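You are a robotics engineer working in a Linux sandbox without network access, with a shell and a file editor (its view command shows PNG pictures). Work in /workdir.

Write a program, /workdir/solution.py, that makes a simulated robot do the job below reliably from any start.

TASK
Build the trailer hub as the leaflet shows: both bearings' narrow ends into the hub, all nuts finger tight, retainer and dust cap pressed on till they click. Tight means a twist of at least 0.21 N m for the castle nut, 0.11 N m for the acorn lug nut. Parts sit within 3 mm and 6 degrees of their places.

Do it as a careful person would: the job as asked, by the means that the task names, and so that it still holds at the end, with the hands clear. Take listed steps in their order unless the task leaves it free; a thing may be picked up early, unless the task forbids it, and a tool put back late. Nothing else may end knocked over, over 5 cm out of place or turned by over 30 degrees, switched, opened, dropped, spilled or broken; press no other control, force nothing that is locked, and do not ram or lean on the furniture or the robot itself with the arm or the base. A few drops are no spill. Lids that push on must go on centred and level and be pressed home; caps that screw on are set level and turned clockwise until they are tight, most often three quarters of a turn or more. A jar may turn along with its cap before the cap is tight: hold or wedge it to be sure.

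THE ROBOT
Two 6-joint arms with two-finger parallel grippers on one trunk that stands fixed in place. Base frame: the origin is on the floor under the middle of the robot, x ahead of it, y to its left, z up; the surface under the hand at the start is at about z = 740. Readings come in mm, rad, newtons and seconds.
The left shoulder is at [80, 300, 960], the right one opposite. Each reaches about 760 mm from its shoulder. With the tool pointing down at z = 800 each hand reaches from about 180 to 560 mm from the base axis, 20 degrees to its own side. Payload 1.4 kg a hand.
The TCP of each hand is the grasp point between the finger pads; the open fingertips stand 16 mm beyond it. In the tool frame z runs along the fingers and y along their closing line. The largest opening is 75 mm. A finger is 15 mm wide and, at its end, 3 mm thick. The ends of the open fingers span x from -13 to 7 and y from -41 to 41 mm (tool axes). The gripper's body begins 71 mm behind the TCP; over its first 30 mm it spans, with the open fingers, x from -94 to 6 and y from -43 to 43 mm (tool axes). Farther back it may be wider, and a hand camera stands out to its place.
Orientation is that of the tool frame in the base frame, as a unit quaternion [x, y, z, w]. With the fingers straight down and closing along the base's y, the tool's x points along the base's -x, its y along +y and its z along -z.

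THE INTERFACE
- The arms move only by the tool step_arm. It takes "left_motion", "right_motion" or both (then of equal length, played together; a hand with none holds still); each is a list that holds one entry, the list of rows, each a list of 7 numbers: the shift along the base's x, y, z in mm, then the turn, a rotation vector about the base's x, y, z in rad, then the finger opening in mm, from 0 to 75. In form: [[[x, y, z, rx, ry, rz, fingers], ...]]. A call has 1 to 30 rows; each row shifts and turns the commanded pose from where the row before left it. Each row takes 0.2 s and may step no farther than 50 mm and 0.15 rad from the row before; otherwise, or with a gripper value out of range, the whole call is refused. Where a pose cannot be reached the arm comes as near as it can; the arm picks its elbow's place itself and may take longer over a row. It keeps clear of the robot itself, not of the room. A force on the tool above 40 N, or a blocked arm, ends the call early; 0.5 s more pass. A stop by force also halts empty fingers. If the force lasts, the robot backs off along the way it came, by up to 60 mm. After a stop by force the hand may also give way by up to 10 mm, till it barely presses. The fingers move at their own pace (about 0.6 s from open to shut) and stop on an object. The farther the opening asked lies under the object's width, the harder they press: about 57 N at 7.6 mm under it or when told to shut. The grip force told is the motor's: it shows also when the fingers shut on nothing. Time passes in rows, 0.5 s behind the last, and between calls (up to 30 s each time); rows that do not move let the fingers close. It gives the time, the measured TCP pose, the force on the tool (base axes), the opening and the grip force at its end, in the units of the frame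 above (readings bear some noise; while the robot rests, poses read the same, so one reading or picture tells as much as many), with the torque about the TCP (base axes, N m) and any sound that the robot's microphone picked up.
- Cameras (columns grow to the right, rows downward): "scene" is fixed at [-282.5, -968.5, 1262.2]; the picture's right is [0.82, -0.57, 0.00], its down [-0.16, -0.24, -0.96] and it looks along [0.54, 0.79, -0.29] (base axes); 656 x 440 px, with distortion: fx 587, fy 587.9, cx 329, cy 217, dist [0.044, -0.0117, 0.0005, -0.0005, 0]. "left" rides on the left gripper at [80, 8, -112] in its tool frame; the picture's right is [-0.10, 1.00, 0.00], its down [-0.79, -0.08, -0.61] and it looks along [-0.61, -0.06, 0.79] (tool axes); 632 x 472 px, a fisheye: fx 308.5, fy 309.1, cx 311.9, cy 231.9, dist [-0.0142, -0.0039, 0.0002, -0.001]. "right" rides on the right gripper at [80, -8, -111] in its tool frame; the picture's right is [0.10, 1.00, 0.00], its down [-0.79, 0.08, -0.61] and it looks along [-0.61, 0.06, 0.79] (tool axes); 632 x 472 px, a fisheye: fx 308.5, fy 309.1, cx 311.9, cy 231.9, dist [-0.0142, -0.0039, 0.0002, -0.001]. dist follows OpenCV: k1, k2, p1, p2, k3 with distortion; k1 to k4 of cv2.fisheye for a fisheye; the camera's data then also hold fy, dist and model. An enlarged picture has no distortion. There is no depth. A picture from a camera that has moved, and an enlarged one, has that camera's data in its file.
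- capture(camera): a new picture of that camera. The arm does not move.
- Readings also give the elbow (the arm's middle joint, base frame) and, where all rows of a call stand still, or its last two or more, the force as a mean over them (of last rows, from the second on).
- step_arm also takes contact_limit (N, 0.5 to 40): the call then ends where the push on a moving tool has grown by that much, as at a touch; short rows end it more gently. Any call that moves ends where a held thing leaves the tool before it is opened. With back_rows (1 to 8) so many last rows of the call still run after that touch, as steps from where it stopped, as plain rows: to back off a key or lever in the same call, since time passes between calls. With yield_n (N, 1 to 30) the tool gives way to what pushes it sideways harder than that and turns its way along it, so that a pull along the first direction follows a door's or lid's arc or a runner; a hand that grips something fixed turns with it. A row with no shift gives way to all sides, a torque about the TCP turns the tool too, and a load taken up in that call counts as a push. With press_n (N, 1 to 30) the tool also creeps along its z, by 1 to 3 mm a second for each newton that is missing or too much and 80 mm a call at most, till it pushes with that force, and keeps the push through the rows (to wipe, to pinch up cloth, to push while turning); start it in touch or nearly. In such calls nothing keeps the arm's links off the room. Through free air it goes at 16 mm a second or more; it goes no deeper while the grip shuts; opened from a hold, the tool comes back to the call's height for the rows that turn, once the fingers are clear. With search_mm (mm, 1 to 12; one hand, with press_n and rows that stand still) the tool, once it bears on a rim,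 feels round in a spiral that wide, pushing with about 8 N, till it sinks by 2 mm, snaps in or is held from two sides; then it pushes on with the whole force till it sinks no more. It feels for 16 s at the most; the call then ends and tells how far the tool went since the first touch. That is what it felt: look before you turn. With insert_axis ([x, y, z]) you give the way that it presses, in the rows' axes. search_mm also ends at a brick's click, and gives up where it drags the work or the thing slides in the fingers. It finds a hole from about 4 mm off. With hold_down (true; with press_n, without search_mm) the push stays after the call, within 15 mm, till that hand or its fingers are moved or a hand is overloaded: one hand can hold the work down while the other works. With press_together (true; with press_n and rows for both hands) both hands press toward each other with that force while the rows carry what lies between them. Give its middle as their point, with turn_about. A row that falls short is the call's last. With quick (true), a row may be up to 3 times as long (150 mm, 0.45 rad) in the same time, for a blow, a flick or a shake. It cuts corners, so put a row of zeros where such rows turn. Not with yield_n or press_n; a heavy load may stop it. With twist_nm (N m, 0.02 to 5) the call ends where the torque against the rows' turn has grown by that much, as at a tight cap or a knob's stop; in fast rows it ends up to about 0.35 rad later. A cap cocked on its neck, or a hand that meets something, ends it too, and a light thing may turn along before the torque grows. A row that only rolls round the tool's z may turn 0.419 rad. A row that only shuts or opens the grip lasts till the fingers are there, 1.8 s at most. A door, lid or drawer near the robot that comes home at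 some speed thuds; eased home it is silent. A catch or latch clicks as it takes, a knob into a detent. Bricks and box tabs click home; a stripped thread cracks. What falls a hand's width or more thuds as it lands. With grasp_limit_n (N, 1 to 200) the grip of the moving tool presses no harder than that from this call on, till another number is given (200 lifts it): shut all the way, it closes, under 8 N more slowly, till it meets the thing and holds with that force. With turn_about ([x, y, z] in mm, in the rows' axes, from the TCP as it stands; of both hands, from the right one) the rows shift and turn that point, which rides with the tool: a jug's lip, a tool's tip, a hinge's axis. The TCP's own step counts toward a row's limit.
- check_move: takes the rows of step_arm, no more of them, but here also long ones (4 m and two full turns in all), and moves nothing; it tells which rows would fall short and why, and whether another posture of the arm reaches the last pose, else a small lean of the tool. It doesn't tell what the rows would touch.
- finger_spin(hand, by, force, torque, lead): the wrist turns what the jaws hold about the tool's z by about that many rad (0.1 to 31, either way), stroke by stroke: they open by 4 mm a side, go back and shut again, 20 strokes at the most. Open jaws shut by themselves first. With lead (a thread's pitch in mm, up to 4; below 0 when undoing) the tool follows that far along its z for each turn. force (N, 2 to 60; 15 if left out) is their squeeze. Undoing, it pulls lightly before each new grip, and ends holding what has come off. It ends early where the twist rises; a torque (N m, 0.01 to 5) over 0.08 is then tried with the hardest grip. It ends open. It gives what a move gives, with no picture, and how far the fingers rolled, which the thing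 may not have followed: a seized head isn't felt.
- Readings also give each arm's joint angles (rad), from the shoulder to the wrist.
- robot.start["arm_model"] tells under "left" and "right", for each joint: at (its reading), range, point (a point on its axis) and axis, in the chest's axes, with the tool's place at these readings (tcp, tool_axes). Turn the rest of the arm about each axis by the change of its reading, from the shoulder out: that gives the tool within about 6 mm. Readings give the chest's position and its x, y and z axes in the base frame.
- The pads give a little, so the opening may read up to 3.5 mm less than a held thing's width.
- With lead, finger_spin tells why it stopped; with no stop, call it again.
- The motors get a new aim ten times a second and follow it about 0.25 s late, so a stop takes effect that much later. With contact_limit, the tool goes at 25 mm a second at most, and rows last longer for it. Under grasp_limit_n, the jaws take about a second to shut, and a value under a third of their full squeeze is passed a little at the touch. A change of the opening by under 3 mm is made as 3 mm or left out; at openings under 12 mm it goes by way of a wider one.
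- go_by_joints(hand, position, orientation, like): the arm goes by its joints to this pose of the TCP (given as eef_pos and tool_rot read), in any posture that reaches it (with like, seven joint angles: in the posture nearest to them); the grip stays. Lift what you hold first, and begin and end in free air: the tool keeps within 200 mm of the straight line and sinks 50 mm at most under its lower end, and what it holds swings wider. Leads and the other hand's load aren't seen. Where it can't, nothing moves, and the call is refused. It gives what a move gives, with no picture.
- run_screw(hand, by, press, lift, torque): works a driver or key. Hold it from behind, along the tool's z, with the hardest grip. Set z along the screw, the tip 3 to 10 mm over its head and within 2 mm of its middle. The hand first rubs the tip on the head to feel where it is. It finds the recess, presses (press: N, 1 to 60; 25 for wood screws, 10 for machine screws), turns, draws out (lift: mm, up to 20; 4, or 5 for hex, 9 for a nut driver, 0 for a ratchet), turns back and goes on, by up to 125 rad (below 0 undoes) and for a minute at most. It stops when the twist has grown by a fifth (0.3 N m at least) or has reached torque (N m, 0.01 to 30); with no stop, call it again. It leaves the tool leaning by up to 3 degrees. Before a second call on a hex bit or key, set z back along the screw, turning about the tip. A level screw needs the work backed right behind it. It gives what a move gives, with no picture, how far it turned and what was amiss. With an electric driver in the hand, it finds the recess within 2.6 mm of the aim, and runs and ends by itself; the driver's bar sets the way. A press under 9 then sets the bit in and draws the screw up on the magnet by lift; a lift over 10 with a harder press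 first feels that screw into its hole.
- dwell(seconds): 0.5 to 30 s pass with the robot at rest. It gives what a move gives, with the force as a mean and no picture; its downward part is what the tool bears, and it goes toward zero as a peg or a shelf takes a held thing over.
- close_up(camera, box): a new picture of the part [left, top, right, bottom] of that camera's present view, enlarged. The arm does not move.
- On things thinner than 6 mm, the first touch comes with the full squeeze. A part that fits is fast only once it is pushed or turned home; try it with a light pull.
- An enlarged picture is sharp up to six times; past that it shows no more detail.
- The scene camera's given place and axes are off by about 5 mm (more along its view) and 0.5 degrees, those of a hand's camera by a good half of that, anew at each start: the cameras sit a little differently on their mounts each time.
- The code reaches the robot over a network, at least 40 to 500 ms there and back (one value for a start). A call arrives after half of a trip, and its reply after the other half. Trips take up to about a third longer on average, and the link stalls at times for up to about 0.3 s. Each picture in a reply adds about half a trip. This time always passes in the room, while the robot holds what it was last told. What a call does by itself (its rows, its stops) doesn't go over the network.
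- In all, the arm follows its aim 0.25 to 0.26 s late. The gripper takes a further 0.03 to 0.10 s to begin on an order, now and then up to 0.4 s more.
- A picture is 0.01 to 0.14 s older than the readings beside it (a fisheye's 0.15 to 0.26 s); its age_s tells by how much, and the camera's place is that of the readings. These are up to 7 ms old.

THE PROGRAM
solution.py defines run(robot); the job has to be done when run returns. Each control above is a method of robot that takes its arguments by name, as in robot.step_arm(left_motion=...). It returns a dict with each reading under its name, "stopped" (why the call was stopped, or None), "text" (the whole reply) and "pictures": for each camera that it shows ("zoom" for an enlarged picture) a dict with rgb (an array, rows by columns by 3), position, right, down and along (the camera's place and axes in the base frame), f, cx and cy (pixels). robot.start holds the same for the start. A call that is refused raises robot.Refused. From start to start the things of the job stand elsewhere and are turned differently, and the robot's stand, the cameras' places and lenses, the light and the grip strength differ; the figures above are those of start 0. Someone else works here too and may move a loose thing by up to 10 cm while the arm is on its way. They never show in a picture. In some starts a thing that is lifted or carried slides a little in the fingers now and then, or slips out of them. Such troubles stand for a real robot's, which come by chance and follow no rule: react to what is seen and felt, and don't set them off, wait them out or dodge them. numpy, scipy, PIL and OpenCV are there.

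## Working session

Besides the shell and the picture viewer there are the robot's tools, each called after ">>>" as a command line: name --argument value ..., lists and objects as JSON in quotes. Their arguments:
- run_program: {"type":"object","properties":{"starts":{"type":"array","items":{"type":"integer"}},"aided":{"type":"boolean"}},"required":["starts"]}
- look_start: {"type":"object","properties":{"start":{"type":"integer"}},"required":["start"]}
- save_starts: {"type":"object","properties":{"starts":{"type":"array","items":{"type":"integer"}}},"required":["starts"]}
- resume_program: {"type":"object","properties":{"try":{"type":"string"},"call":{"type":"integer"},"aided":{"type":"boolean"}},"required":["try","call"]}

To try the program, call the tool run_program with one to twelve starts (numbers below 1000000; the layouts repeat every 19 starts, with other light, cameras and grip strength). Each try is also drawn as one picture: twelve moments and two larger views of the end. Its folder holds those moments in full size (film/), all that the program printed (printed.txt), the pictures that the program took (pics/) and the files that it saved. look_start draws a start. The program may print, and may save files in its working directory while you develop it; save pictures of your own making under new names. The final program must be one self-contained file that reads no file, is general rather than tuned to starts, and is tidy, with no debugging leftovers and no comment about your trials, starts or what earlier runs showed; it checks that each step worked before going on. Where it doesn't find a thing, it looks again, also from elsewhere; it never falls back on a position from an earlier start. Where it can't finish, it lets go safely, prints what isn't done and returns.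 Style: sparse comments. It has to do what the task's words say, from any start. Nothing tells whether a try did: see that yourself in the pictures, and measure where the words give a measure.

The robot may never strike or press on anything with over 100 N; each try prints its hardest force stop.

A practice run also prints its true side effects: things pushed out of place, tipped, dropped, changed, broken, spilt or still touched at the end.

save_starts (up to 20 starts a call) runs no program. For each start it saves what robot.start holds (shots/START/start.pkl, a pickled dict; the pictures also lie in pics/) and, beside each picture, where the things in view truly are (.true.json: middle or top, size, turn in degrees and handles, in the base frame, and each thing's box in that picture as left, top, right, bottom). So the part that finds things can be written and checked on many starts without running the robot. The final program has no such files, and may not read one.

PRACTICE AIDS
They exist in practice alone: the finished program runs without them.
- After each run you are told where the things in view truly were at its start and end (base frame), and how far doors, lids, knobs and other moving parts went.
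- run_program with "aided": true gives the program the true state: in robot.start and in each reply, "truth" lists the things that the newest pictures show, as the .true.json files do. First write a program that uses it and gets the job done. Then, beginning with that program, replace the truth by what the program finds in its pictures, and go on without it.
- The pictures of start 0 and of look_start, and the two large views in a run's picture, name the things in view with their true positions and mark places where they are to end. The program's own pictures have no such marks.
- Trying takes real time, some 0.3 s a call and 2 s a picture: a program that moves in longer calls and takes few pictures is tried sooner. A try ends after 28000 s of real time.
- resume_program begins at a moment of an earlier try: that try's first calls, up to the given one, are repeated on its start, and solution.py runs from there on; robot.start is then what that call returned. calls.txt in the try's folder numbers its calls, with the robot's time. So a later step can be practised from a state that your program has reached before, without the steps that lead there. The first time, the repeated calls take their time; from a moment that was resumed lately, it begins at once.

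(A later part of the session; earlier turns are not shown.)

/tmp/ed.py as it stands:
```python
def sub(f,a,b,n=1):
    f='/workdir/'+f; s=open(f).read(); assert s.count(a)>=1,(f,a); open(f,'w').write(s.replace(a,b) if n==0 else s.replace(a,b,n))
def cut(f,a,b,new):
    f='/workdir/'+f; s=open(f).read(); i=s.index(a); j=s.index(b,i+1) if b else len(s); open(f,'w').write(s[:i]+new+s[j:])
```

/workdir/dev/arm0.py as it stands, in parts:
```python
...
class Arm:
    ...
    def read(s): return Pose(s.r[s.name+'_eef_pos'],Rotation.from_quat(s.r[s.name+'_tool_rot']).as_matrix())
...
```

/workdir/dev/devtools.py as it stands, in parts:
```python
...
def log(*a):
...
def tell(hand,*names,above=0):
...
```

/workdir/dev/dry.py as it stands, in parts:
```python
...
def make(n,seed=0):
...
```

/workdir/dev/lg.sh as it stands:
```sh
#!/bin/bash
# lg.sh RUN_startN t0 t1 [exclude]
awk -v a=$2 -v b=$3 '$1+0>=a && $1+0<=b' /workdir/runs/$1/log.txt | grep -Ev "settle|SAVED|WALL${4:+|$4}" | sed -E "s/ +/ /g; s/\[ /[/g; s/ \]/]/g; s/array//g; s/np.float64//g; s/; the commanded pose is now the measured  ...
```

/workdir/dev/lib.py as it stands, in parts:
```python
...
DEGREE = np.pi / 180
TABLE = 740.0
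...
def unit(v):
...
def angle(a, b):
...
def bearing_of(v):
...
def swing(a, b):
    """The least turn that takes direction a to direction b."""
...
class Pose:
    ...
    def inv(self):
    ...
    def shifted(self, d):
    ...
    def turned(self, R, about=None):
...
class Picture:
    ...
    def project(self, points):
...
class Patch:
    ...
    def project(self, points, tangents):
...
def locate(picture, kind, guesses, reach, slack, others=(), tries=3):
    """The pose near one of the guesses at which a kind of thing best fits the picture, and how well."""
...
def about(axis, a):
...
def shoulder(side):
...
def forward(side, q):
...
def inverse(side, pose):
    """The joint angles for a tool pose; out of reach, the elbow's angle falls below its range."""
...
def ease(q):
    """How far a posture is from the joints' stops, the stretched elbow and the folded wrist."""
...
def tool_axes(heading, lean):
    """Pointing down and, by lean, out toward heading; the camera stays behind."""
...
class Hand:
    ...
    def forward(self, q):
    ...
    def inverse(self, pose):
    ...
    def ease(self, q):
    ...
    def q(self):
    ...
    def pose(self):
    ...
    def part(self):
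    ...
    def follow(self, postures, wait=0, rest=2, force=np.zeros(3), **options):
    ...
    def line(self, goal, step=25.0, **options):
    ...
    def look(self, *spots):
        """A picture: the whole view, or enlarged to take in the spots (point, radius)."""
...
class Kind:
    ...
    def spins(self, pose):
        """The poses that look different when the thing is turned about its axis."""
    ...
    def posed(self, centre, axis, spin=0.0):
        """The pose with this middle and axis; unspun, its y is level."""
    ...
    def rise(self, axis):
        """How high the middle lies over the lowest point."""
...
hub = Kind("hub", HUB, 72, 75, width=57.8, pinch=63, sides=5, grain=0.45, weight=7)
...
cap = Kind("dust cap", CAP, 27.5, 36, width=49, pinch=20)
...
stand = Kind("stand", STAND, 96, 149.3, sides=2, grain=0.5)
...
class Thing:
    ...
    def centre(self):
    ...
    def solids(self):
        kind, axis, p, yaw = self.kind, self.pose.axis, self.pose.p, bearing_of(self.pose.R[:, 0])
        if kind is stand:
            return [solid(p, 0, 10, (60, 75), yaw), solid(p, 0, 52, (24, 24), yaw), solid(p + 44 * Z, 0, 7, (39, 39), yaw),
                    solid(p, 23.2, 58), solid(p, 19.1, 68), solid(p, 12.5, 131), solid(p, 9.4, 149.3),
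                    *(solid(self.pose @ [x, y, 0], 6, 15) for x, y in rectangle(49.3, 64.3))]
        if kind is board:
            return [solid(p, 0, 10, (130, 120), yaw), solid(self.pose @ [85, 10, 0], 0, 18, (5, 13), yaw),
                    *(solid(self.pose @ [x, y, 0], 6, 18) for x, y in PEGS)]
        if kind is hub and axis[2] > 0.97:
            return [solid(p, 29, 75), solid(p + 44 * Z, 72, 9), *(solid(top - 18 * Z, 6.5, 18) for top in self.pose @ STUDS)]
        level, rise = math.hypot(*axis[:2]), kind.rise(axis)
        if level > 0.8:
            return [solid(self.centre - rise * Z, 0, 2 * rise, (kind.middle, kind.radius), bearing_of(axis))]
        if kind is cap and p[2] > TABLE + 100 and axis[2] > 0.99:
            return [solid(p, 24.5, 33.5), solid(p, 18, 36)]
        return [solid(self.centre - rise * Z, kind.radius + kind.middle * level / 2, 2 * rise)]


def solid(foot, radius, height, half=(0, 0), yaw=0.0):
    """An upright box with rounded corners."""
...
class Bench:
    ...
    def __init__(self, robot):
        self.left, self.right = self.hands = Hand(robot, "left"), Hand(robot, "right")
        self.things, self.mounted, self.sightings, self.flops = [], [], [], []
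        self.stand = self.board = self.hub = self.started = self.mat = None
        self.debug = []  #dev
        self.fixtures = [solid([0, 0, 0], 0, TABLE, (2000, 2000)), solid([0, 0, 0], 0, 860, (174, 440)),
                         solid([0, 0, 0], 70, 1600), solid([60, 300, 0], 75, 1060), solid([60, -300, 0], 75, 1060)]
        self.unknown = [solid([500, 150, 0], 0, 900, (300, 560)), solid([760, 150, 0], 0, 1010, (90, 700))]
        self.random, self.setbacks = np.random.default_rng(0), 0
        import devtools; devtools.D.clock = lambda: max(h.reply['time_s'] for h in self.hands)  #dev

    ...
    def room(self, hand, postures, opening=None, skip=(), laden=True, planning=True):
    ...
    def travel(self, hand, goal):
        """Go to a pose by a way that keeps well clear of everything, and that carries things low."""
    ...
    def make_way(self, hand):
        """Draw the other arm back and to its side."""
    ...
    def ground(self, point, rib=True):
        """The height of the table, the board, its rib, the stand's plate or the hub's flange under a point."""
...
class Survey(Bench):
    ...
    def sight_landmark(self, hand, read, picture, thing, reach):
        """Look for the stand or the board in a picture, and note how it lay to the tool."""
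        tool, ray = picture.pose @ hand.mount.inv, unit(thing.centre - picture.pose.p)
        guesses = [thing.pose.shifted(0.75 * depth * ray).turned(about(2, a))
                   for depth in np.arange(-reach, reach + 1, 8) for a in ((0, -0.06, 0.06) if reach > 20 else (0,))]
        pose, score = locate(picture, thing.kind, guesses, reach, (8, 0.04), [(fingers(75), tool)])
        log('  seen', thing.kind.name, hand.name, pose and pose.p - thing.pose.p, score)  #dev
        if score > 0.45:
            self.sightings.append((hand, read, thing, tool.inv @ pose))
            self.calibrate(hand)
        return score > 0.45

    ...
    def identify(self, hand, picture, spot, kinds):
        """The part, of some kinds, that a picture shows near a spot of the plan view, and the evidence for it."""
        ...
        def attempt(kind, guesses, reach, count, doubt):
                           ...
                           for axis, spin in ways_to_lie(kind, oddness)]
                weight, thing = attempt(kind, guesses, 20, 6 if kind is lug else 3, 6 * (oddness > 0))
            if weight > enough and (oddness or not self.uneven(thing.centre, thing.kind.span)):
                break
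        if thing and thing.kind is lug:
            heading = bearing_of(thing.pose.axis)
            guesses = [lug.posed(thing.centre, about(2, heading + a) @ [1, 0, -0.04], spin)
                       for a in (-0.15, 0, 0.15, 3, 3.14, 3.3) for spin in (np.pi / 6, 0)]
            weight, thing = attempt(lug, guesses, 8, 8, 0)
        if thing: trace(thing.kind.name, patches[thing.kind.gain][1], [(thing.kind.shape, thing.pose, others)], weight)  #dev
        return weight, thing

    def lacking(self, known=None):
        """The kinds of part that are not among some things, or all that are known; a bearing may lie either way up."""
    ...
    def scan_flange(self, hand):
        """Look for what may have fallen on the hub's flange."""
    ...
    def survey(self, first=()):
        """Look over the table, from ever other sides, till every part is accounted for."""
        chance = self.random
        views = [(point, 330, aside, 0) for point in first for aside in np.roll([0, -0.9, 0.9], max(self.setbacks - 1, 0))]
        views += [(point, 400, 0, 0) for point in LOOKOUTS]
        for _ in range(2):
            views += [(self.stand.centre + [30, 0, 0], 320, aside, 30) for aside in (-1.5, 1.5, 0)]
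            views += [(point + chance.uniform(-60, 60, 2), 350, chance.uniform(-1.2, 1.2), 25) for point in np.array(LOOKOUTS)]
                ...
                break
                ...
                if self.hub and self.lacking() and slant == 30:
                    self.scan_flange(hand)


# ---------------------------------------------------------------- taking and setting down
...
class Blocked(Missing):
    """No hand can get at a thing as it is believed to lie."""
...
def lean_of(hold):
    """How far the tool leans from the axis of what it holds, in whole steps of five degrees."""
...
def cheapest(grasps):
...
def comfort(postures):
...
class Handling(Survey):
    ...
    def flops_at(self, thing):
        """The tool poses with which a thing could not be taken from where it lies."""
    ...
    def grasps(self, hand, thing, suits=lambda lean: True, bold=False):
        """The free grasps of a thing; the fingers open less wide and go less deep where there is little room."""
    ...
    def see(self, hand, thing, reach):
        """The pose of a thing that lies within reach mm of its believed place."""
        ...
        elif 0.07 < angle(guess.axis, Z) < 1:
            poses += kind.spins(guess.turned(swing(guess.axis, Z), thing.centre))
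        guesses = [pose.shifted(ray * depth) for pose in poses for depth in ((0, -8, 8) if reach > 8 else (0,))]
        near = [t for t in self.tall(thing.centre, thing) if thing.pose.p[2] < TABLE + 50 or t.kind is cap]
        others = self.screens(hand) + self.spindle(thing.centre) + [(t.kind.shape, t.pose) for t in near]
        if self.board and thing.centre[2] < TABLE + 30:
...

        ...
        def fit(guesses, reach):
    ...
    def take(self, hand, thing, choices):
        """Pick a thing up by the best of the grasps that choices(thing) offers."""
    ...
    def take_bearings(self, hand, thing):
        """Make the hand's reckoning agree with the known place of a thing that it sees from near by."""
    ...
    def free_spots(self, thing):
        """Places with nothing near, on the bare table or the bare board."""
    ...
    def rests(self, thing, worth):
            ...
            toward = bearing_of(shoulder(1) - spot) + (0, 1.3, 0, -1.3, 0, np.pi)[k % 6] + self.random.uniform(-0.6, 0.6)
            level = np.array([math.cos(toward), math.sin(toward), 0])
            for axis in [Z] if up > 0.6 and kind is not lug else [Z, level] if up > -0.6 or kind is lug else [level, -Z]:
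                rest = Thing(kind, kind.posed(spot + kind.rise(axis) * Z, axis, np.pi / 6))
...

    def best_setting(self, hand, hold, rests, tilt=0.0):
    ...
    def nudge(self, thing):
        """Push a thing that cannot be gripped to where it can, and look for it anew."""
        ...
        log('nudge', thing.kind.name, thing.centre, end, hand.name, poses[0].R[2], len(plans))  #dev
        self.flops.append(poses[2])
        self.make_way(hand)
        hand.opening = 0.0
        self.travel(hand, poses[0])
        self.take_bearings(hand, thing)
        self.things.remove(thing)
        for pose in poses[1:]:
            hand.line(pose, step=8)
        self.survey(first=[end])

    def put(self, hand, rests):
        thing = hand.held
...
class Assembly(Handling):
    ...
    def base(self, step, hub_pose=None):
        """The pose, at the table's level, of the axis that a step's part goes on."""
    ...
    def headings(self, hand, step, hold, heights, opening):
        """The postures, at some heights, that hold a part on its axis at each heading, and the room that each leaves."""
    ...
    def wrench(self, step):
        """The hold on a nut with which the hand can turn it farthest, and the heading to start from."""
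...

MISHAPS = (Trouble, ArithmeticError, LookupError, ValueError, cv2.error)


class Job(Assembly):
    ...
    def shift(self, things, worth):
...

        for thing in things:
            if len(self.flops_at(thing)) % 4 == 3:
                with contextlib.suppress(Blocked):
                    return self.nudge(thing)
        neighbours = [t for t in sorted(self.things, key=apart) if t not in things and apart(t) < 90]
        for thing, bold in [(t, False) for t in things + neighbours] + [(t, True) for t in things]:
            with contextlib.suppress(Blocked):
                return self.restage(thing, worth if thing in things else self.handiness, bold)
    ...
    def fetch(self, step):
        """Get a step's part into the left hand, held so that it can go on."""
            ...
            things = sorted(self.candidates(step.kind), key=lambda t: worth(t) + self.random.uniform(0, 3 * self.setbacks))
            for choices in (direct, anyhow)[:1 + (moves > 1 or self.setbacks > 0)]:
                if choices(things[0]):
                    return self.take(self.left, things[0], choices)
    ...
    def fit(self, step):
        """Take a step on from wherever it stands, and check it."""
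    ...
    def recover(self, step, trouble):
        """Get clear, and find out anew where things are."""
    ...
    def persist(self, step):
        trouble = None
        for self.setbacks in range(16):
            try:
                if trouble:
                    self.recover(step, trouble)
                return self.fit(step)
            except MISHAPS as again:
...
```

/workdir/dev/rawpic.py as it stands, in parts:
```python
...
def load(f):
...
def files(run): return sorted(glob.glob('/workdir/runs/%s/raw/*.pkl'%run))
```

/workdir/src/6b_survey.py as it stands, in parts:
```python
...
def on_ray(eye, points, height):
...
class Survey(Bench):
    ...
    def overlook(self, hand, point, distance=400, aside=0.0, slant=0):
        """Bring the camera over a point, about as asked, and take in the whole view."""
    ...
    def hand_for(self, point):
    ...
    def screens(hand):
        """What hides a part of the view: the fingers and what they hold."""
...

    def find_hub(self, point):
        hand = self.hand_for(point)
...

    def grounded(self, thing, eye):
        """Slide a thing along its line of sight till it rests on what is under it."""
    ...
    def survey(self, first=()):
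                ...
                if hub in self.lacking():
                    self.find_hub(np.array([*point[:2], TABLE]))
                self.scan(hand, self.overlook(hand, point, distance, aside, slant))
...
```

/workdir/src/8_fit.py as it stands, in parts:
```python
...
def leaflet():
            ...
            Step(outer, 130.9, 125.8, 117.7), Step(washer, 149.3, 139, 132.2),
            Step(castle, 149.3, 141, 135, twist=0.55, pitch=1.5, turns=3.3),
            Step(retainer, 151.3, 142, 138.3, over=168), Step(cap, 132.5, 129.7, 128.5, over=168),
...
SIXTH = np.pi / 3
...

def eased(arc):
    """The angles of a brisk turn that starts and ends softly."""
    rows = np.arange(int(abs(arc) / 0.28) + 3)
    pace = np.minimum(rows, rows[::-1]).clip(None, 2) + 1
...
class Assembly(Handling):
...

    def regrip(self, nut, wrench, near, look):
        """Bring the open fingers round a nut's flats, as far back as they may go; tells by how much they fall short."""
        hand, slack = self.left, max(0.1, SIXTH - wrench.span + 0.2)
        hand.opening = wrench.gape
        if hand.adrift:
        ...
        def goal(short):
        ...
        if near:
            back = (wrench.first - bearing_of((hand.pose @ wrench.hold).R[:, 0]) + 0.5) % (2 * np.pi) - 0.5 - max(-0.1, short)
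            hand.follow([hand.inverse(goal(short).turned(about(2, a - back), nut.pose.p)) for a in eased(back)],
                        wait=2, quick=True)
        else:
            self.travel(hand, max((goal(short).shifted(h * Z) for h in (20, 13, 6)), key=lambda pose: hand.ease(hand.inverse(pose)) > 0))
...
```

```bash
cd /workdir/dev; cat > t_bk.py <<'E'
import dry,devtools
from dry import *
devtools.D.on=False
np.set_printoptions(precision=1,suppress=True,linewidth=220)
B=make(9); B.things=[]; B.stand=Thing(stand,Pose([502,199,TABLE])); B.board=None; st=B.steps[8]
for a in (26,60,100,170):
  B.hub=Thing(hub,Pose(B.stand.pose@(57.5*Z),about(2,(a-72*st.stud)*DEGREE)))
  B.mounted=[B.hub,Thing(cap,B.stand.pose@Pose(128.5*Z))]
  B.mounted+=[Thing(lug,Pose(B.base(s)@(109.6*Z))) for s in B.steps[9:]]
  w=B.wrench(st); q,r=B.headings(B.left,st,w.hold,(st.seat,),w.gape); i=int(round(w.first/DEGREE/10)); n=int(round(w.span/DEGREE/10))
  idx=[(i-k)%36 for k in range(n+1)]
  print(a,lean_of(w.hold),w.gape,i*10,n*10,'\n room',r[idx],'\n elbow',np.round(q[idx,0,2],2).tolist())
  out=unit(B.base(st).p-B.stand.pose.p)
  for b in (3.5,):
    ps=np.array([B.left.inverse(B.left.forward(q[k,0]).shifted(b*out)) for k in idx]); print(' biased',B.room(B.left,ps,w.gape,laden=False),'\n elbow',np.round(ps[:,2],2).tolist())
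E
python3 t_bk.py; grep -n "^CAP" -A3 ../src/2_shapes.py; grep -n "def fingers" -A16 ../src/2_shapes.py
```

```text
26 20 29.1 60 140 
 room [8.2 8.2 8.2 8.2 8.2 8.2 8.2 7.8 6.  5.1 5.1 6.1 8.  8.2 7.2] 
 elbow [0.83, 0.91, 0.98, 1.03, 1.07, 1.1, 1.12, 1.12, 1.12, 1.1, 1.07, 1.02, 0.96, 0.89, 0.8]
 biased [6.1 6.7 7.3 7.9 7.8 7.2 6.6 6.  5.6 5.2 4.9 4.8 4.8 4.9 5.1] 
 elbow [0.79, 0.88, 0.95, 1.01, 1.05, 1.08, 1.09, 1.1, 1.09, 1.07, 1.04, 0.99, 0.93, 0.86, 0.76]
60 10 34.1 100 140 
 room [10.9 10.9 10.9 10.9 10.9 10.9 10.9 10.9 10.9  9.3  7.3  6.3  6.1  6.8  5.9] 
 elbow [0.95, 0.95, 0.95, 0.95, 0.94, 0.94, 0.94, 0.94, 0.94, 0.94, 0.93, 0.93, 0.94, 0.94, 0.94]
 biased [ 8.4  8.9  9.4 10.  10.6 10.   9.4  8.9  8.4  8.   7.7  7.5  7.4  7.4  7.5] 
 elbow [0.94, 0.94, 0.93, 0.93, 0.93, 0.93, 0.92, 0.92, 0.92, 0.92, 0.92, 0.92, 0.92, 0.92, 0.92]
100 20 34.1 80 190 
 room [10.7  9.   6.2  4.3  3.5  3.7  4.8  6.6  5.8  3.6  1.6  1.   1.8  4.1  7.5 10.7 10.7 10.7  7.5  4.1] 
 elbow [1.29, 1.35, 1.4, 1.44, 1.48, 1.52, 1.54, 1.56, 1.57, 1.57, 1.56, 1.54, 1.52, 1.49, 1.45, 1.41, 1.36, 1.3, 1.25, 1.19]
 biased [ 9.4  8.8  8.3  6.9  6.   6.2  7.2  7.3  7.4  6.9  4.8  4.2  5.1  7.4  9.7 10.3 10.8 10.3  9.7  7.4] 
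 elbow [1.3, 1.36, 1.41, 1.45, 1.49, 1.52, 1.55, 1.56, 1.57, 1.57, 1.56, 1.55, 1.52, 1.49, 1.46, 1.41, 1.36, 1.31, 1.25, 1.2]
170 30 34.1 80 190 
 room [ 6.8  6.3  5.4  5.   5.7  7.4 10.1 10.6 10.6 10.6 10.6 10.6 10.1  7.4  5.7  5.   5.4  6.3  6.8  4. ] 
 elbow [1.46, 1.56, 1.65, 1.73, 1.81, 1.87, 1.92, 1.96, 1.99, 2.0, 2.0, 1.98, 1.95, 1.91, 1.85, 1.78, 1.7, 1.62, 1.53, 1.43]
 biased [ 7.1  7.2  7.5  7.8  8.3  8.8  9.3  9.8 10.4 11.  10.4  9.8  9.3  8.8  8.3  7.8  7.5  7.2  7.1  6.9] 
 elbow [1.48, 1.58, 1.67, 1.75, 1.82, 1.89, 1.94, 1.98, 2.0, 2.02, 2.01, 2.0, 1.97, 1.92, 1.87, 1.8, 1.72, 1.64, 1.55, 1.45]
154:CAP = [Lathe([(23, 0), (24.6, 0), (24.5, 4), (27.4, 4), (27.5, 5.6), (24.5, 5.2), (24.7, 29.7), (23.6, 33.4),
155-              (12, 35.7), (0, 36)], faint=(2, 3, 6))]
156-CASTLE = [Block([(x, y, z) for radius, z in ((16.55, 0), (16.55, 11.4), (16, 12.4)) for x, y in polygon(radius, 6)], step=1.2),
157-          *(prism(polygon(11.4, 6), z, z + 0.1, step=1.2, solid=False) for z in (0, 12.3)),
177:def fingers(opening):
178-    tip = [(x, y, 16) for x in (-3.5, 7.3) for y in (-0.1, 2.87)]
179-    root = [(x, y, -4) for x in (-23, 7.3) for y in (0.2, 6.35)]
180-    rest = [(x, y, -70) for x in (-79, 7.3) for y in (1.5, 20)]
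181-    return [Block([(x, side * (opening / 2 + y), z) for x, y, z in corners], step=0.8, drawn=drawn)
182-            for side in (1, -1) for corners, drawn in ((tip + root, True), (root + rest, False))]
183-
184-
```

```bash
cd /workdir; cat > /tmp/e1.py <<'E'
exec(open('/tmp/ed.py').read())
f='src/8_fit.py'
sub(f,'''def eased(arc):
    """The angles of a brisk turn that starts and ends softly."""
    rows = np.arange(int(abs(arc) / 0.28) + 3)''','''def eased(arc, stride=0.28):
    """The angles of a turn that starts and ends softly."""
    rows = np.arange(int(abs(arc) / stride) + 3)''')
sub(f,'''    def regrip(self, nut, wrench, near, look):
        """Bring the open fingers round a nut's flats, as far back as they may go; tells by how much they fall short."""
        hand, slack = self.left, max(0.1, SIXTH - wrench.span + 0.2)
''','''    def turn_back(self, nut, wrench, goal):
        """Swing the open fingers back round a nut; where it is cramped, slowly and keeping off the cap."""
        hand, cramped = self.left, nut.kind is lug and wrench.span < 3
        felt, across = hand.pose @ wrench.hold, hand.pose.R[:, 1]
        arc = (bearing_of((goal @ wrench.hold).R[:, 0]) - bearing_of(felt.R[:, 0]) + 0.6) % (2 * np.pi) - 0.6
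        astray = across * np.clip(across @ (felt.p - nut.pose.p), -5, 5) / max(arc, 0.3)
        wide = unit((nut.pose.p - self.stand.pose.p) * [1, 1, 0]) * ((wrench.gape - nut.kind.width) / 2 - 4) if cramped else 0
        poses = [goal.turned(about(2, -left), nut.pose.p).shifted(astray * left + wide * np.clip(4 * left, 0, 1))
                 for left in arc - (np.r_[0, eased(arc, 0.15)] if cramped else eased(arc))]
        hand.follow([hand.inverse(pose) for pose in poses], wait=2, quick=True)

    def regrip(self, nut, wrench, near, look):
        """Bring the open fingers round a nut's flats, as far back as they may go; tells by how much they fall short."""
        hand, slack = self.left, np.clip(SIXTH - wrench.span + 0.42, 0.1, 0.55)
''')
sub(f,'''            back = (wrench.first - bearing_of((hand.pose @ wrench.hold).R[:, 0]) + 0.5) % (2 * np.pi) - 0.5 - max(-0.1, short)
            hand.follow([hand.inverse(goal(short).turned(about(2, a - back), nut.pose.p)) for a in eased(back)],
                        wait=2, quick=True)
''','''            self.turn_back(nut, wrench, goal(short))
''')
sub(f,'twist=0.55','twist=0.6')
E
python3 /tmp/e1.py; grep -n "TROUBLE\|restage\|put \|found dust\|lifted dust\|see dust" runs/059_start199/log.txt | sed -E "s/ +/ /g; s/array//g" | awk -F: '$1>560' | cut -c1-190 | head -50
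```

```text
674: 922.4 restage retainer [ 676.78 -274.42 747.3 ] [(1.6, 'right')] rests [0.86 0.89 0.97 1.01 1.01 1.09]
689: 962.8 put retainer [354.27 79.22 747.61] [ 0. -0.01 1. ]
729:1023.1 see dust cap (([-4.38, -5.69, 2.98]), 0.6) 0.79
730:1025.0 see dust cap (([-0.4 , -2.78, 0.08]), 0.4) 0.77
736:1032.9 lifted dust cap w 47.60 25.80
740:1036.2 TROUBLE dust cap 0 Trouble('stopped in row 8 (left hand): the held thing left the tool; the commanded pose is now the measured one') ['fit', 'put_on', 'bring_on', 'travel', 'follo
745:1047.3 found dust cap [523.08 251.47 758. ] tilt 180.00 94.08
746:1047.3 restage dust cap [523.08 251.47 758. ] [(12.1, 'left')] rests [5.1 5.31 5.36 5.44 5.5 5.59]
748:1055.9 see dust cap (([ 0.67, -8.86, -1.74]), 179.5) 0.46
749:1058.0 see dust cap (([-3.36, 6.67, 0.53]), 179.2) 0.60
756:1067.9 lifted dust cap w 52.60 26.70
759:1083.8 see dust cap (([ -8.28, -26.94, -8.53]), 92.0) 0.09
760:1083.8 TROUBLE dust cap 1 Missing('cannot find the dust cap') ['fit', 'put_on', 'fetch', 'shift', 'restage', 'put', 'see']
765:1093.6 found dust cap [429.09 234.84 758. ] tilt 0.00 76.48
767:1100.0 see dust cap (([-1.45, -4.43, 2.87]), 3.4) 0.32
768:1100.0 TROUBLE dust cap 2 Missing('cannot find the dust cap') ['fit', 'put_on', 'fetch', 'take', 'take_bearings', 'glimpse', 'see']
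773:1110.6 found dust cap [428.7 230.41 758. ] tilt 0.00 74.34
775:1116.5 see dust cap (([-1.23, 4.65, 2.38]), 1.6) 0.40
776:1118.6 see dust cap (([-2.7, -1.5, 0.2]), 1.2) 0.41
782:1126.6 lifted dust cap w 52.60 26.50
802:1157.9 TROUBLE dust cap 3 Trouble('caught on the spindle') ['fit', 'put_on', 'bring_on']
807:1179.7 see dust cap (([-9.55, 0.18, 0.78]), 1.2) 0.34
808:1179.7 TROUBLE dust cap 4 Missing('cannot find the dust cap') ['recover', 'set_down', 'put', 'see']
813:1190.8 found dust cap [436.26 328.97 758. ] tilt 0.00 49.95
815:1196.6 see dust cap (([-1.19, -6.26, 3.93]), 3.2) 0.35
816:1196.6 TROUBLE dust cap 5 Missing('cannot find the dust cap') ['fit', 'put_on', 'fetch', 'take', 'take_bearings', 'glimpse', 'see']
820:1207.7 found dust cap [434.8 321.79 763.83] tilt 15.07 90.27
822:1215.2 see dust cap (([-1.83, 8.48, -6.87]), 1.3) 0.39
823:1215.2 TROUBLE dust cap 6 Missing('cannot find the dust cap') ['fit', 'put_on', 'fetch', 'take', 'take_bearings', 'glimpse', 'see']
828:1225.6 found dust cap [443.4 325.09 762.86] tilt 12.27 66.14
830:1233.5 see dust cap (([ 8.3 , -10.59, 20.09]), 1.3) 0.32
831:1233.5 TROUBLE dust cap 7 Missing('cannot find the dust cap') ['fit', 'put_on', 'fetch', 'take', 'take_bearings', 'glimpse', 'see']
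836:1245.7 found dust cap [437.49 329.82 758. ] tilt 0.00 45.19
838:1253.1 see dust cap (([-3.14, -7.52, 4.41]), 2.1) 0.38
839:1253.1 TROUBLE dust cap 8 Missing('cannot find the dust cap') ['fit', 'put_on', 'fetch', 'take', 'take_bearings', 'glimpse', 'see']
843:1264.4 found dust cap [434.75 321.73 763.16] tilt 13.11 73.20
845:1270.1 see dust cap (([-1.36, 8.61, -0.6 ]), 1.7) 0.34
846:1270.1 TROUBLE dust cap 9 Missing('cannot find the dust cap') ['fit', 'put_on', 'fetch', 'take', 'take_bearings', 'glimpse', 'see']
887: import traceback; log('TROUBLE', step.kind.name, self.setbacks, repr(trouble), [f.name for f in traceback.extract_tb(again.__traceback__)][1:]); self.checkpoint('trouble') #dev
```

```bash
cd /workdir; cat dev/rawpic.py; grep -n "def search" -A32 src/3_pictures.py; grep -n "def locate" -A24 src/3_pictures.py; grep -n "def swing" -A6 src/1_geometry.py; W=150 dev/lg.sh 059_start180 360 470 "travel|close|align" | head -30; ls runs/059_start180/raw | wc -l
```

```text
import sys,glob,pickle,types; sys.path.insert(0,'/workdir/dev')
import lib,devtools
from lib import *
devtools.D.on=False
def load(f):
    d=pickle.load(open(f,'rb')); tool=forward(d['side'],d['read']+d['offsets']).shifted(d['shift']); mount=Pose(*d['mount'])
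    h=types.SimpleNamespace(pose=tool,width=d['width'],held=None,mount=mount,side=d['side'])
    return d,h,Picture(d['data'],tool@mount)
def files(run): return sorted(glob.glob('/workdir/runs/%s/raw/*.pkl'%run))
78:def search(patch, shape, pose, reach, others=(), count=1, samples=150):
79-    """Slide a shape across the patch by up to reach mm; gives the best (score, pose) pairs."""
80-    points, tangents = outline_of(shape, pose, patch.pose.p, others)
81-    if len(points) < 12:
82-        return []
83-    pick = np.linspace(0, len(points) - 1, min(samples, len(points))).astype(int)
84-    uv, normal, _ = patch.project(pose @ points[pick], tangents[pick] @ pose.R.T)
85-    n = max(1, int(reach / patch.grain))
86-    bins = np.round(np.arctan2(normal[:, 1], normal[:, 0]) / np.pi * 12).astype(int) % 12
87-    maps, total = patch.responses(), np.zeros((2 * n + 1, 2 * n + 1), np.float32)
88-    for (u, v), b in zip(uv.round().astype(int).tolist(), bins):
89-        u0, v0 = max(0, n - u), max(0, n - v)
90-        part = maps[b, max(0, v - n):max(0, v + n + 1), max(0, u - n):max(0, u + n + 1)]
91-        total[v0:v0 + part.shape[0], u0:u0 + part.shape[1]] += part
92-    peaks = np.argwhere(total == cv2.dilate(total, np.ones((5, 5))))
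93-    peaks = peaks[np.argsort(-total[tuple(peaks.T)])[:count]]
94-    scale = (patch.pose.inv @ pose.p)[2] / patch.f
95-    return [(total[v, u] / len(pick), pose.shifted(patch.pose.R @ [u - n, v - n, 0] * scale)) for v, u in peaks]
96-
97-
98-def refine(patch, shape, pose, prior, slack, others=(), reaches=(5, 4, 3, 2, 2)):
99-    """Pull a shape's edges onto those of the patch, held to prior within slack (mm, rad)."""
100-    stiff = np.repeat(1 / np.array(slack, float) ** 2, 3)
101-    points, tangents = outline_of(shape, pose, patch.pose.p, others)
102-    if len(points) < 12:
103-        return pose
104-    for reach in reaches:
105-        uv, normal, v = patch.project(pose @ points, tangents @ pose.R.T)
106-        offsets = np.arange(-reach - 1, reach + 1.1, 0.5)
107-        g = patch.profiles(uv, normal, offsets)
108-        left, mid, right = g[:, :-2], g[:, 1:-1], g[:, 2:]
109-        shift = offsets[1:-1] + 0.25 * (left - right) / np.minimum(left - 2 * mid + right, -1e-9)
110-        worth = edginess(mid) * ((mid > left) & (mid >= right))
136:def locate(picture, kind, guesses, reach, slack, others=(), tries=3):
137-    """The pose near one of the guesses at which a kind of thing best fits the picture, and how well."""
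138-    middle = kind.middle * Z
139-    coarse = Patch(picture, guesses[0] @ middle, kind.span + reach + 4, 2.4 * kind.grain, kind.gain)
140-    hits = [(score, pose, guess) for guess in guesses
141-            for score, pose in search(coarse, kind.shape, guess, reach, others, count=2)]
142-    best, fine = (None, 0.0), None
143-    for _, pose, guess in sorted(hits, key=lambda hit: -hit[0])[:tries]:
144-        prior = Pose(pose.p, guess.R)
145-        pose = refine(coarse, kind.shape, pose, prior, slack, others, (4, 3, 2, 2))
146-        if fine is None or np.linalg.norm(pose.p - anchor) > 4:
147-            fine, anchor = Patch(picture, pose @ middle, kind.span + 8, kind.grain, kind.gain), pose.p
148-        pose = refine(fine, kind.shape, pose, prior, slack, others, (4, 3, 2))
149-        score = match(fine, kind.shape, pose, others)[0]
150-        if score > best[1]:
151-            best = pose, score
152-            shown = fine  #dev
153-    if best[0] is not None: trace(kind.name, shown, [(kind.shape, best[0], others)], best[1])  #dev
154-    return best
155-
156-
46:def swing(a, b):
47-    """The least turn that takes direction a to direction b."""
48-    axis = np.cross(a, b)
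49-    if np.linalg.norm(axis) < 1e-9:
50-        axis = np.cross(a, X if abs(unit(a)[0]) < 0.9 else Y)
51-    return turn(unit(axis) * angle(a, b))
52-
 372.1 see hub (([2.28, -1.83, 1.16]), 0.1) 0.81
 374.0 see hub (([-1.15, 0.31, -0.26]), 0.4) 0.80
 377.8 gripping, miss [0.56 -0.8 0.25]
 381.1 lifted hub w 57.00 56.00
 381.1 feel hub [-0.55 0.3 0.08] [0.03 -0.39 -0.01] 0.78 w 57.00
 384.0 ! ['stopped in row 7 (left hand): the held thing left the tool']
 391.7 hub? [585.98 272.07 740.] [610.3 302. 740.39] 0.14
 393.8 fix stand [-0.63 -0.36 -2.37] 0.55
 421.0 hub? [585.98 272.07 740.] [863.4 337.8 763.72] 0.14
 424.6 fix board [-3.29 -1.68 -1.64] 0.79
 452.4 hub? [585.98 272.07 740.] [903.81 345.3 755.09] 0.13
 455.4 fix stand [-0.69 0.38 -2.09] 0.51
1848
```

```bash
cd /workdir; cat > /tmp/e2.py <<'E'
exec(open('/tmp/ed.py').read())
f='src/6b_survey.py'
cut(f,'    def find_hub(self, point):','    def grounded(self','''    def hub_near(self, hand, picture, point, tilts):
        """The pose and score of the hub near a point of the table, standing or tipped by one of some angles."""
        pose, score, slack = Pose([*point[:2], self.ground(point)]), 0.0, 0.15 if any(tilts) else 0.06
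        for reach in (110, 60, 25):
            seen = pose @ (hub.middle * Z)
            guesses = [hub.posed(on_ray(picture.pose.p, seen, self.ground(seen) + hub.rise(axis)), axis, spin * DEGREE)
                       for axis in axes_at(tilts, 18) for spin in range(0, 72, 24 if any(tilts) else 12)]
            pose, score = locate(picture, hub, guesses, reach, (8, slack), self.screens(hand), tries=3 + 3 * any(tilts))
            if pose is None or score > 0.45:
                break
        return pose, score

    def find_hub(self, point, fallen=False):
        hand = self.hand_for(point)
        try:
            picture = self.overlook(hand, point)
        except Trouble:
            return False
        pose, score = self.hub_near(hand, picture, point, [0])
        if fallen and score < 0.45:
            pose, score = max((pose, score), self.hub_near(hand, picture, point, [12, 46]), key=lambda fit: fit[1])
        if score > 0.3:
            picture = hand.look((pose @ (45 * Z), 110))
            pose, score = locate(picture, hub, hub.spins(pose), 10, (6, 0.06), self.screens(hand))
        log('hub?', point, pose and (pose.p, angle(pose.axis, Z) / DEGREE), score)  #dev
        if score > 0.5:
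            self.things.append(self.grounded(Thing(hub, pose), picture.pose.p))
        return score > 0.5

''')
sub(f,'self.find_hub(np.array([*point[:2], TABLE]))','self.find_hub(np.array([*point[:2], TABLE]), fallen=True)')
E
cat /tmp/ed.py; python3 /tmp/e2.py; python3 build.py; grep -n "def find_hub" -A3 src/6b_survey.py | head; cd dev; cat > t_tip.py <<'E'
from rawpic import *
import time
np.set_printoptions(precision=1,suppress=True)
S=types.SimpleNamespace(ground=lambda p:TABLE,screens=Survey.screens)
n=0
for f in files('059_start180')[70:330]:
    d,h,pic=load(f)
    if d['t']<385 or pic.rgb.shape[:2]!=(472,632) or 'dist' not in d['data'] or not len(d['data']['dist']): continue
    c=np.array([600,296,787.]); uv=pic.project(c)
    if not (60<uv[0]<570 and 60<uv[1]<330): continue
    pt=c+[*np.random.uniform(-50,50,2),0]
    t=time.time(); a=Survey.hub_near(S,h,pic,pt,[0]); t1=time.time(); b=Survey.hub_near(S,h,pic,pt,[12,46])
    print(f[-7:-4],int(d['t']),'dist',int(np.linalg.norm(c-pic.pose.p)),'up %.2f'%a[1],'tip %.2f'%b[1],b[0]@(37.5*Z),'tilt %.0f head %.0f'%(angle(b[0].axis,Z)/DEGREE,bearing_of(b[0].axis)/DEGREE),'%.1f %.1f'%(t1-t,time.time()-t1)); n+=1
    if n>11: break
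E
python3 t_tip.py
```

```text
def sub(f,a,b,n=1):
    f='/workdir/'+f; s=open(f).read(); assert s.count(a)>=1,(f,a); open(f,'w').write(s.replace(a,b) if n==0 else s.replace(a,b,n))
def cut(f,a,b,new):
    f='/workdir/'+f; s=open(f).read(); i=s.index(a); j=s.index(b,i+1) if b else len(s); open(f,'w').write(s[:i]+new+s[j:])
296:    def find_hub(self, point, fallen=False):
297-        hand = self.hand_for(point)
298-        try:
299-            picture = self.overlook(hand, point)
076 391 dist 356 up 0.15 tip 0.41 [596.3 294.5 789.6] tilt 45 head 28 0.8 3.0
077 393 dist 315 up 0.17 tip 0.41 [598.6 294.7 787.6] tilt 45 head 28 0.7 2.8
092 421 dist 360 up 0.16 tip 0.51 [596.5 294.3 788.5] tilt 45 head 28 0.7 1.8
093 424 dist 262 up 0.16 tip 0.57 [597.8 295.8 788.7] tilt 45 head 28 0.6 2.0
004 2569 dist 368 up 0.16 tip 0.56 [597.7 295.2 788.8] tilt 45 head 28 0.6 1.2
005 2572 dist 316 up 0.16 tip 0.48 [598.5 294.2 790.7] tilt 44 head 27 0.7 1.1
020 2601 dist 370 up 0.13 tip 0.51 [597.9 297.4 787.8] tilt 45 head 28 0.7 1.1
021 2604 dist 296 up 0.18 tip 0.63 [599.8 296.5 788.6] tilt 45 head 28 0.7 1.1
036 2639 dist 710 up 0.13 tip 0.37 [597.8 296.4 781.1] tilt 45 head 27 0.7 2.8
037 2643 dist 694 up 0.13 tip 0.39 [602.3 292.5 786.6] tilt 44 head 27 0.7 2.3
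039 2652 dist 745 up 0.12 tip 0.19 [616.1 305.9 783.6] tilt 44 head 25 0.6 2.5
041 2657 dist 628 up 0.11 tip 0.33 [605.9 297.7 787.1] tilt 44 head 27 0.7 2.7
```

```bash
cd /workdir; cat > /tmp/e3.py <<'E'
exec(open('/tmp/ed.py').read())
f='src/6b_survey.py'
sub(f,'''        if score > 0.5:
            self.things.append(self.grounded(Thing(hub, pose), picture.pose.p))
        return score > 0.5
''','''        if score > 0.45:
            self.things.append(self.grounded(Thing(hub, pose), picture.pose.p))
        return score > 0.45
''')
sub(f,'''            weight, thing = attempt(lug, guesses, 8, 8, 0)
''','''            weight, thing = attempt(lug, guesses, 8, 8, 0)
        if thing and thing.kind is cap and thing.pose.axis[2] > 0.6:
            weight, thing = attempt(cap, [cap.posed(thing.centre, -Z)], 14, 1, 0)
''')
f='src/5_room.py'
sub(f,'''        level, rise = math.hypot(*axis[:2]), kind.rise(axis)
''','''        level, rise = math.hypot(*axis[:2]), kind.rise(axis)
        if kind is hub:
            return [solid(self.centre - rise * Z, 76, 75 + 52 * level)]
''')
f='src/7_skills.py'
sub(f,'''            poses += kind.spins(guess.turned(swing(guess.axis, Z), thing.centre))
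''','''            poses += kind.spins(guess.turned(swing(guess.axis, Z), thing.centre))
        if kind is cap and reach > 8:
            poses += [cap.posed(thing.centre, axis) for axis in (Z, -Z) if axis @ guess.axis < 0.6]
''')
sub(f,'''            level = np.array([math.cos(toward), math.sin(toward), 0])
''','''            level = unit(np.array([math.cos(toward), math.sin(toward), -0.1 * (kind is cap)]))
''')
sub(f,'''    def put(self, hand, rests):''','''    def tip_up(self, thing):
        """Tip the fallen hub back on its foot with the shut fingertips, which reach into its mouth."""
        low, plans = unit(thing.pose.axis * [1, 1, 0]), []
        mouth = np.array([*thing.centre[:2], self.ground(thing.centre) + 83])
        for hand, lean, aside in itertools.product(self.hands, (0, 15, 30, 40), (0, -0.4, 0.4)):
            R = tool_axes(bearing_of(thing.centre - shoulder(hand.side)) + aside, lean * DEGREE)
            poses = [Pose(mouth + way * low + rise * Z - 16 * R[:, 2], R) for way, rise in ((42, 60), (42, 0), (-68, 0), (-68, 50))]
            postures = np.array([hand.inverse(pose) for pose in poses])
            if hand.ease(postures).min() > 0.04 and self.room(hand, postures, 0, [thing]).min() > 3:
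                plans.append((comfort(postures) + lean / 20 + self.random.uniform(0, self.setbacks), hand, poses))
        if not plans:
            raise Blocked(thing)
        _, hand, poses = min(plans, key=lambda plan: plan[0])
        log('tip up', thing.centre, thing.pose.axis, hand.name, poses[0].R[2], len(plans))  #dev
        self.shove(hand, thing, poses, thing.centre - 36 * low)

    def shove(self, hand, thing, poses, end):
        """Lead the shut fingertips through some poses, and look for the thing that they have pushed."""
        self.make_way(hand)
        hand.opening = 0.0
        self.travel(hand, poses[0])
        if thing.kind is not hub:
            self.take_bearings(hand, thing)
        self.things.remove(thing)
        for pose in poses[1:]:
            hand.line(pose, step=8)
        self.survey(first=[end])

    def put(self, hand, rests):''')
sub(f,'''        self.flops.append(poses[2])
        self.make_way(hand)
        hand.opening = 0.0
        self.travel(hand, poses[0])
        self.take_bearings(hand, thing)
        self.things.remove(thing)
        for pose in poses[1:]:
            hand.line(pose, step=8)
        self.survey(first=[end])
''','''        self.flops.append(poses[2])
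        self.shove(hand, thing, poses, end)
''')
f='src/9_run.py'
sub(f,'''        for thing in things:
            if len(self.flops_at(thing)) % 4 == 3:
                with contextlib.suppress(Blocked):
                    return self.nudge(thing)
''','''        for thing in things:
            with contextlib.suppress(Blocked):
                if thing.kind is hub and thing.pose.axis[2] < 0.9:
                    return self.tip_up(thing)
                if len(self.flops_at(thing)) % 4 == 3:
                    return self.nudge(thing)
''')
sub(f,'''            for choices in (direct, anyhow)[:1 + (moves > 1 or self.setbacks > 0)]:
                if choices(things[0]):''','''            fallen = step.kind is hub and things[0].pose.axis[2] < 0.9 and moves < 2
            for choices in (direct, anyhow)[:1 + (moves > 1 or self.setbacks > 0)]:
                if not fallen and choices(things[0]):''')
E
python3 /tmp/e3.py; python3 build.py; cd dev; python3 names.py lib.py; cat > t_cap.py <<'E'
from rawpic import *
import time
np.set_printoptions(precision=1,suppress=True)
class S(Handling):
    def __init__(s): s.board=None; s.hub=None; s.things=[]; s.mounted=[]; s.debug=[]; s.stand=Thing(stand,Pose([2000,0,TABLE]))
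B=S()
for run,lo,hi in (('059_start199',1015,1275),):
  for f in files(run)[135:200]:
    d,h,pic=load(f)
    if not lo<d['t']<hi or d['hold']: continue
    tr=[t for t in d['truth'] or [] if 'cap' in t['name']]
    if not tr: continue
    c=np.array(tr[0].get('middle') or tr[0].get('position'),float); uv=pic.project(c); H,W=pic.rgb.shape[:2]
    if not (0.2*W<uv[0]<0.8*W and 0.2*H<uv[1]<0.8*H) or pic.f[0]<400 or c[2]>770: continue
    h.look=lambda *a:pic
    w,t=B.identify(h,pic,on_ray(pic.pose.p,c,TABLE+8),[cap,retainer,lug])
    try: p=B.see(h,Thing(cap,cap.posed(c,Z)),24); r='%.0f'%(angle(p.axis,Z)/DEGREE)
    except Missing: r='missing'
    print(f[-7:-4],int(d['t']),c,'identify',t.kind.name,'%.0f tilt %.0f'%(w,angle(t.pose.axis,Z)/DEGREE),'see',r)
E
python3 t_cap.py 2>&1 | tail -30
```

```text
undefined set() unknown attrs set() never read {'__matmul__', 'clock', 'truth', 'run'}
Traceback (most recent call last):
  File "/workdir/dev/t_cap.py", line 13, in <module>
    c=np.array(tr[0].get('middle') or tr[0].get('position'),float); uv=pic.project(c); H,W=pic.rgb.shape[:2]
                                                                       ~~~~~~~~~~~^^^
  File "/workdir/dev/lib.py", line 276, in project
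    v = self.pose.inv @ points
        ~~~~~~~~~~~~~~^~~~~~~~
  File "/workdir/dev/lib.py", line 62, in __matmul__
    return np.asarray(other, float) @ self.R.T + self.p
           ~~~~~~~~~~~~~~~~~~~~~~~~~^~~~~~~~~~
ValueError: matmul: Input operand 0 does not have enough dimensions (has 0, gufunc core with signature (n?,k),(k,m?)->(n?,m?) requires 1)
```

```bash
cd /workdir/dev; sed -n 41,46p devtools.py; python3 - <<'E'
from rawpic import *
d,h,p=load(files('059_start199')[160]); print([t for t in d['truth'] if 'cap' in str(t)][:1])
E
```

```text
def truth_of(hand):
    return getattr(hand,'truth',None) or []
def tell(hand,*names,above=0):
    T=[t for t in hand.reply.get('truth') or [] if any(n in t['name'] for n in names) and t['centre'][2]>above]
    if T: log('     truth',*['%s %s y%d t%d;'%(t['name'][-8:],t['centre'],t['yaw'],t['tilt']) for t in T])
def compare(hand,step,target):
[{'name': 'hub dust cap', 'centre': [425.0, 234.0, 758.0], 'size': [55.0, 55.0, 36.0], 'yaw': -61.0, 'tilt': 180, 'foot_top_z': [740.0, 776.0]}]
```

```bash
cd /workdir/dev; sed -i "s/tr\[0\].get('middle') or tr\[0\].get('position')/tr[0]['centre']/; s/print(f\[-7:-4\],int(d\['t'\]),c,/print(f[-7:-4],int(d['t']),c,tr[0]['tilt'],/" t_cap.py; python3 t_cap.py 2>&1 | tail -30
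```

```text
151 1023 [372. 270. 758.] 0 identify dust cap 230 tilt 1 see 1
152 1025 [372. 270. 758.] 0 identify dust cap 225 tilt 0 see 0
155 1047 [521. 251. 758.] 180 identify dust cap 81 tilt 178 see 178
156 1055 [521. 251. 758.] 180 identify dust cap 45 tilt 179 see 179
157 1058 [521. 251. 758.] 180 identify dust cap 157 tilt 178 see 179
161 1093 [425. 234. 758.] 180 identify dust cap 227 tilt 173 see 173
162 1100 [425. 234. 758.] 180 identify dust cap 133 tilt 178 see 178
164 1110 [425. 234. 758.] 180 identify dust cap 185 tilt 174 see 172
165 1116 [425. 234. 758.] 180 identify dust cap 158 tilt 178 see 178
166 1118 [425. 234. 758.] 180 identify dust cap 135 tilt 178 see 178
171 1179 [435. 322. 758.] 180 identify dust cap 148 tilt 178 see 178
173 1190 [435. 322. 758.] 180 identify dust cap 172 tilt 175 see 175
174 1196 [435. 322. 758.] 180 identify dust cap 169 tilt 179 see 179
176 1207 [435. 322. 758.] 180 identify dust cap 195 tilt 174 see 173
177 1215 [435. 322. 758.] 180 identify dust cap 157 tilt 178 see 178
179 1225 [435. 322. 758.] 180 identify dust cap 204 tilt 175 see 174
180 1233 [435. 322. 758.] 180 identify dust cap 94 tilt 178 see 179
182 1245 [435. 322. 758.] 180 identify dust cap 163 tilt 175 see 175
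183 1253 [435. 322. 758.] 180 identify dust cap 144 tilt 178 see 178
185 1264 [435. 322. 758.] 180 identify dust cap 180 tilt 173 see 175
186 1270 [435. 322. 758.] 180 identify dust cap 96 tilt 178 see 178
```

```bash
cd /workdir; cat > /tmp/e4.py <<'E'
exec(open('/tmp/ed.py').read())
f='src/9_run.py'
sub(f,'''        trouble = None
        for self.setbacks in range(16):
            try:
                if trouble:
                    self.recover(step, trouble)
''','''        """Take a step up again after each setback, while there is hope and time."""
        trouble, self.searches = None, 0
        for self.setbacks in range(16):
            now = max(hand.reply["time_s"] for hand in self.hands)
            if trouble and (self.searches > 2 or now > PATIENCE):
                break
            try:
                if trouble:
                    print(f"{now:.0f} s, {step.kind.name}: {str(trouble).partition(';')[0]}")
                    self.recover(step, trouble)
''')
sub(f,'''cv2.error)
''','''cv2.error)
PATIENCE = 4200
''')
f='src/6b_survey.py'
sub(f,'''                    self.scan_flange(hand)
''','''                    self.scan_flange(hand)
        self.searches += bool(self.lacking())
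''')
sub('src/6_job.py','self.random, self.setbacks = np.random.default_rng(0), 0','self.random, self.setbacks, self.searches = np.random.default_rng(0), 0, 0')
E
python3 /tmp/e4.py; cat > dev/x19.py <<'E'
exec(open('/workdir/dev/x18.py').read())
WALL=22
class Dev2(Dev):
    def tipto(self,kind,axes):
        hand=self.left; thing=[t for t in self.things if t.kind is kind][0]
        spots=sorted(self.free_spots(thing),key=lambda f:np.linalg.norm(f[0]-thing.centre))
        rests=[(0,Thing(kind,kind.posed(s+kind.rise(a)*Z,a))) for a in axes for s,_ in spots[:14:2]]
        opts=[];done={}
        for g in self.grasps(hand,thing,(lambda l:0<=l<=25) if kind is hub else (lambda l:True)):
            hold=g.tool.inv@thing.pose; way=lean_of(hold),round(hold.axis[1])
            if way not in done: done[way]=self.best_setting(hand,hold,rests)
            if done[way]: opts.append(g._replace(cost=g.cost+done[way][0]))
        ways={(lean_of(g.tool.inv@thing.pose)) for g in opts}; best=lean_of(cheapest(opts).tool.inv@thing.pose)
        self.take(hand,thing,lambda t:self.grasps(hand,t,lambda l:abs(l-best)<4))
        with contextlib.suppress(Missing): self.put(hand,rests)
        log('CRAFT',kind.name,thing.centre,thing.pose.axis); tell(hand,kind.name)
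        self.things.remove(thing); self.survey(first=[thing.centre])
        log('CRAFT found',[(t.centre,t.pose.axis) for t in self.things if t.kind is kind])
    def assemble(self):
        n=int(os.getcwd().split('start')[-1]); hand=self.left
        if n%2==0:
            h={0:180,2:90,4:-90,6:135}[n%8]
            self.tipto(hub,[about(2,(h+d)*DEGREE)@about(1,46*DEGREE)@Z for d in (0,30,-30,60,-60,90)])
            step=self.steps[2]
        else:
            self.tipto(cap,[unit(np.array([math.cos(a),math.sin(a),-0.1])) for a in (3.14,2.5,3.8)])
            if abs([t for t in self.things if t.kind is cap][0].pose.axis[2])<0.6: self.tipto(cap,[-Z])
            step=self.steps[7]
        self.fit=lambda step:self.fetch(step) if not hand.held else None
        self.persist(step); log('HELD',hand.part.axis,lean_of(hand.hold)); tell(hand,step.kind.name); print('held',hand.part.axis.round(2))
E
python3 build.py dev/x19.py; cd dev; python3 names.py lib.py; timeout 100 python3 dry.py 1 7 2>&1 | tail -5
```

```text
undefined set() unknown attrs set() never read {'run', '__matmul__', 'truth', 'clock'}
7 13 OK t765 p116 cpu40 GRE-15 INN+15 re:ret re:lug re:lug HUB+25 OUT+25 WAS+35 CAS+15 w15/190 RET+15 DUS+15 LUG-35 w15/120 LUG-45 w15/190 LUG-45 w15/80 LUG-45 w15/190 re:lug LUG-35 w10/130 
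```

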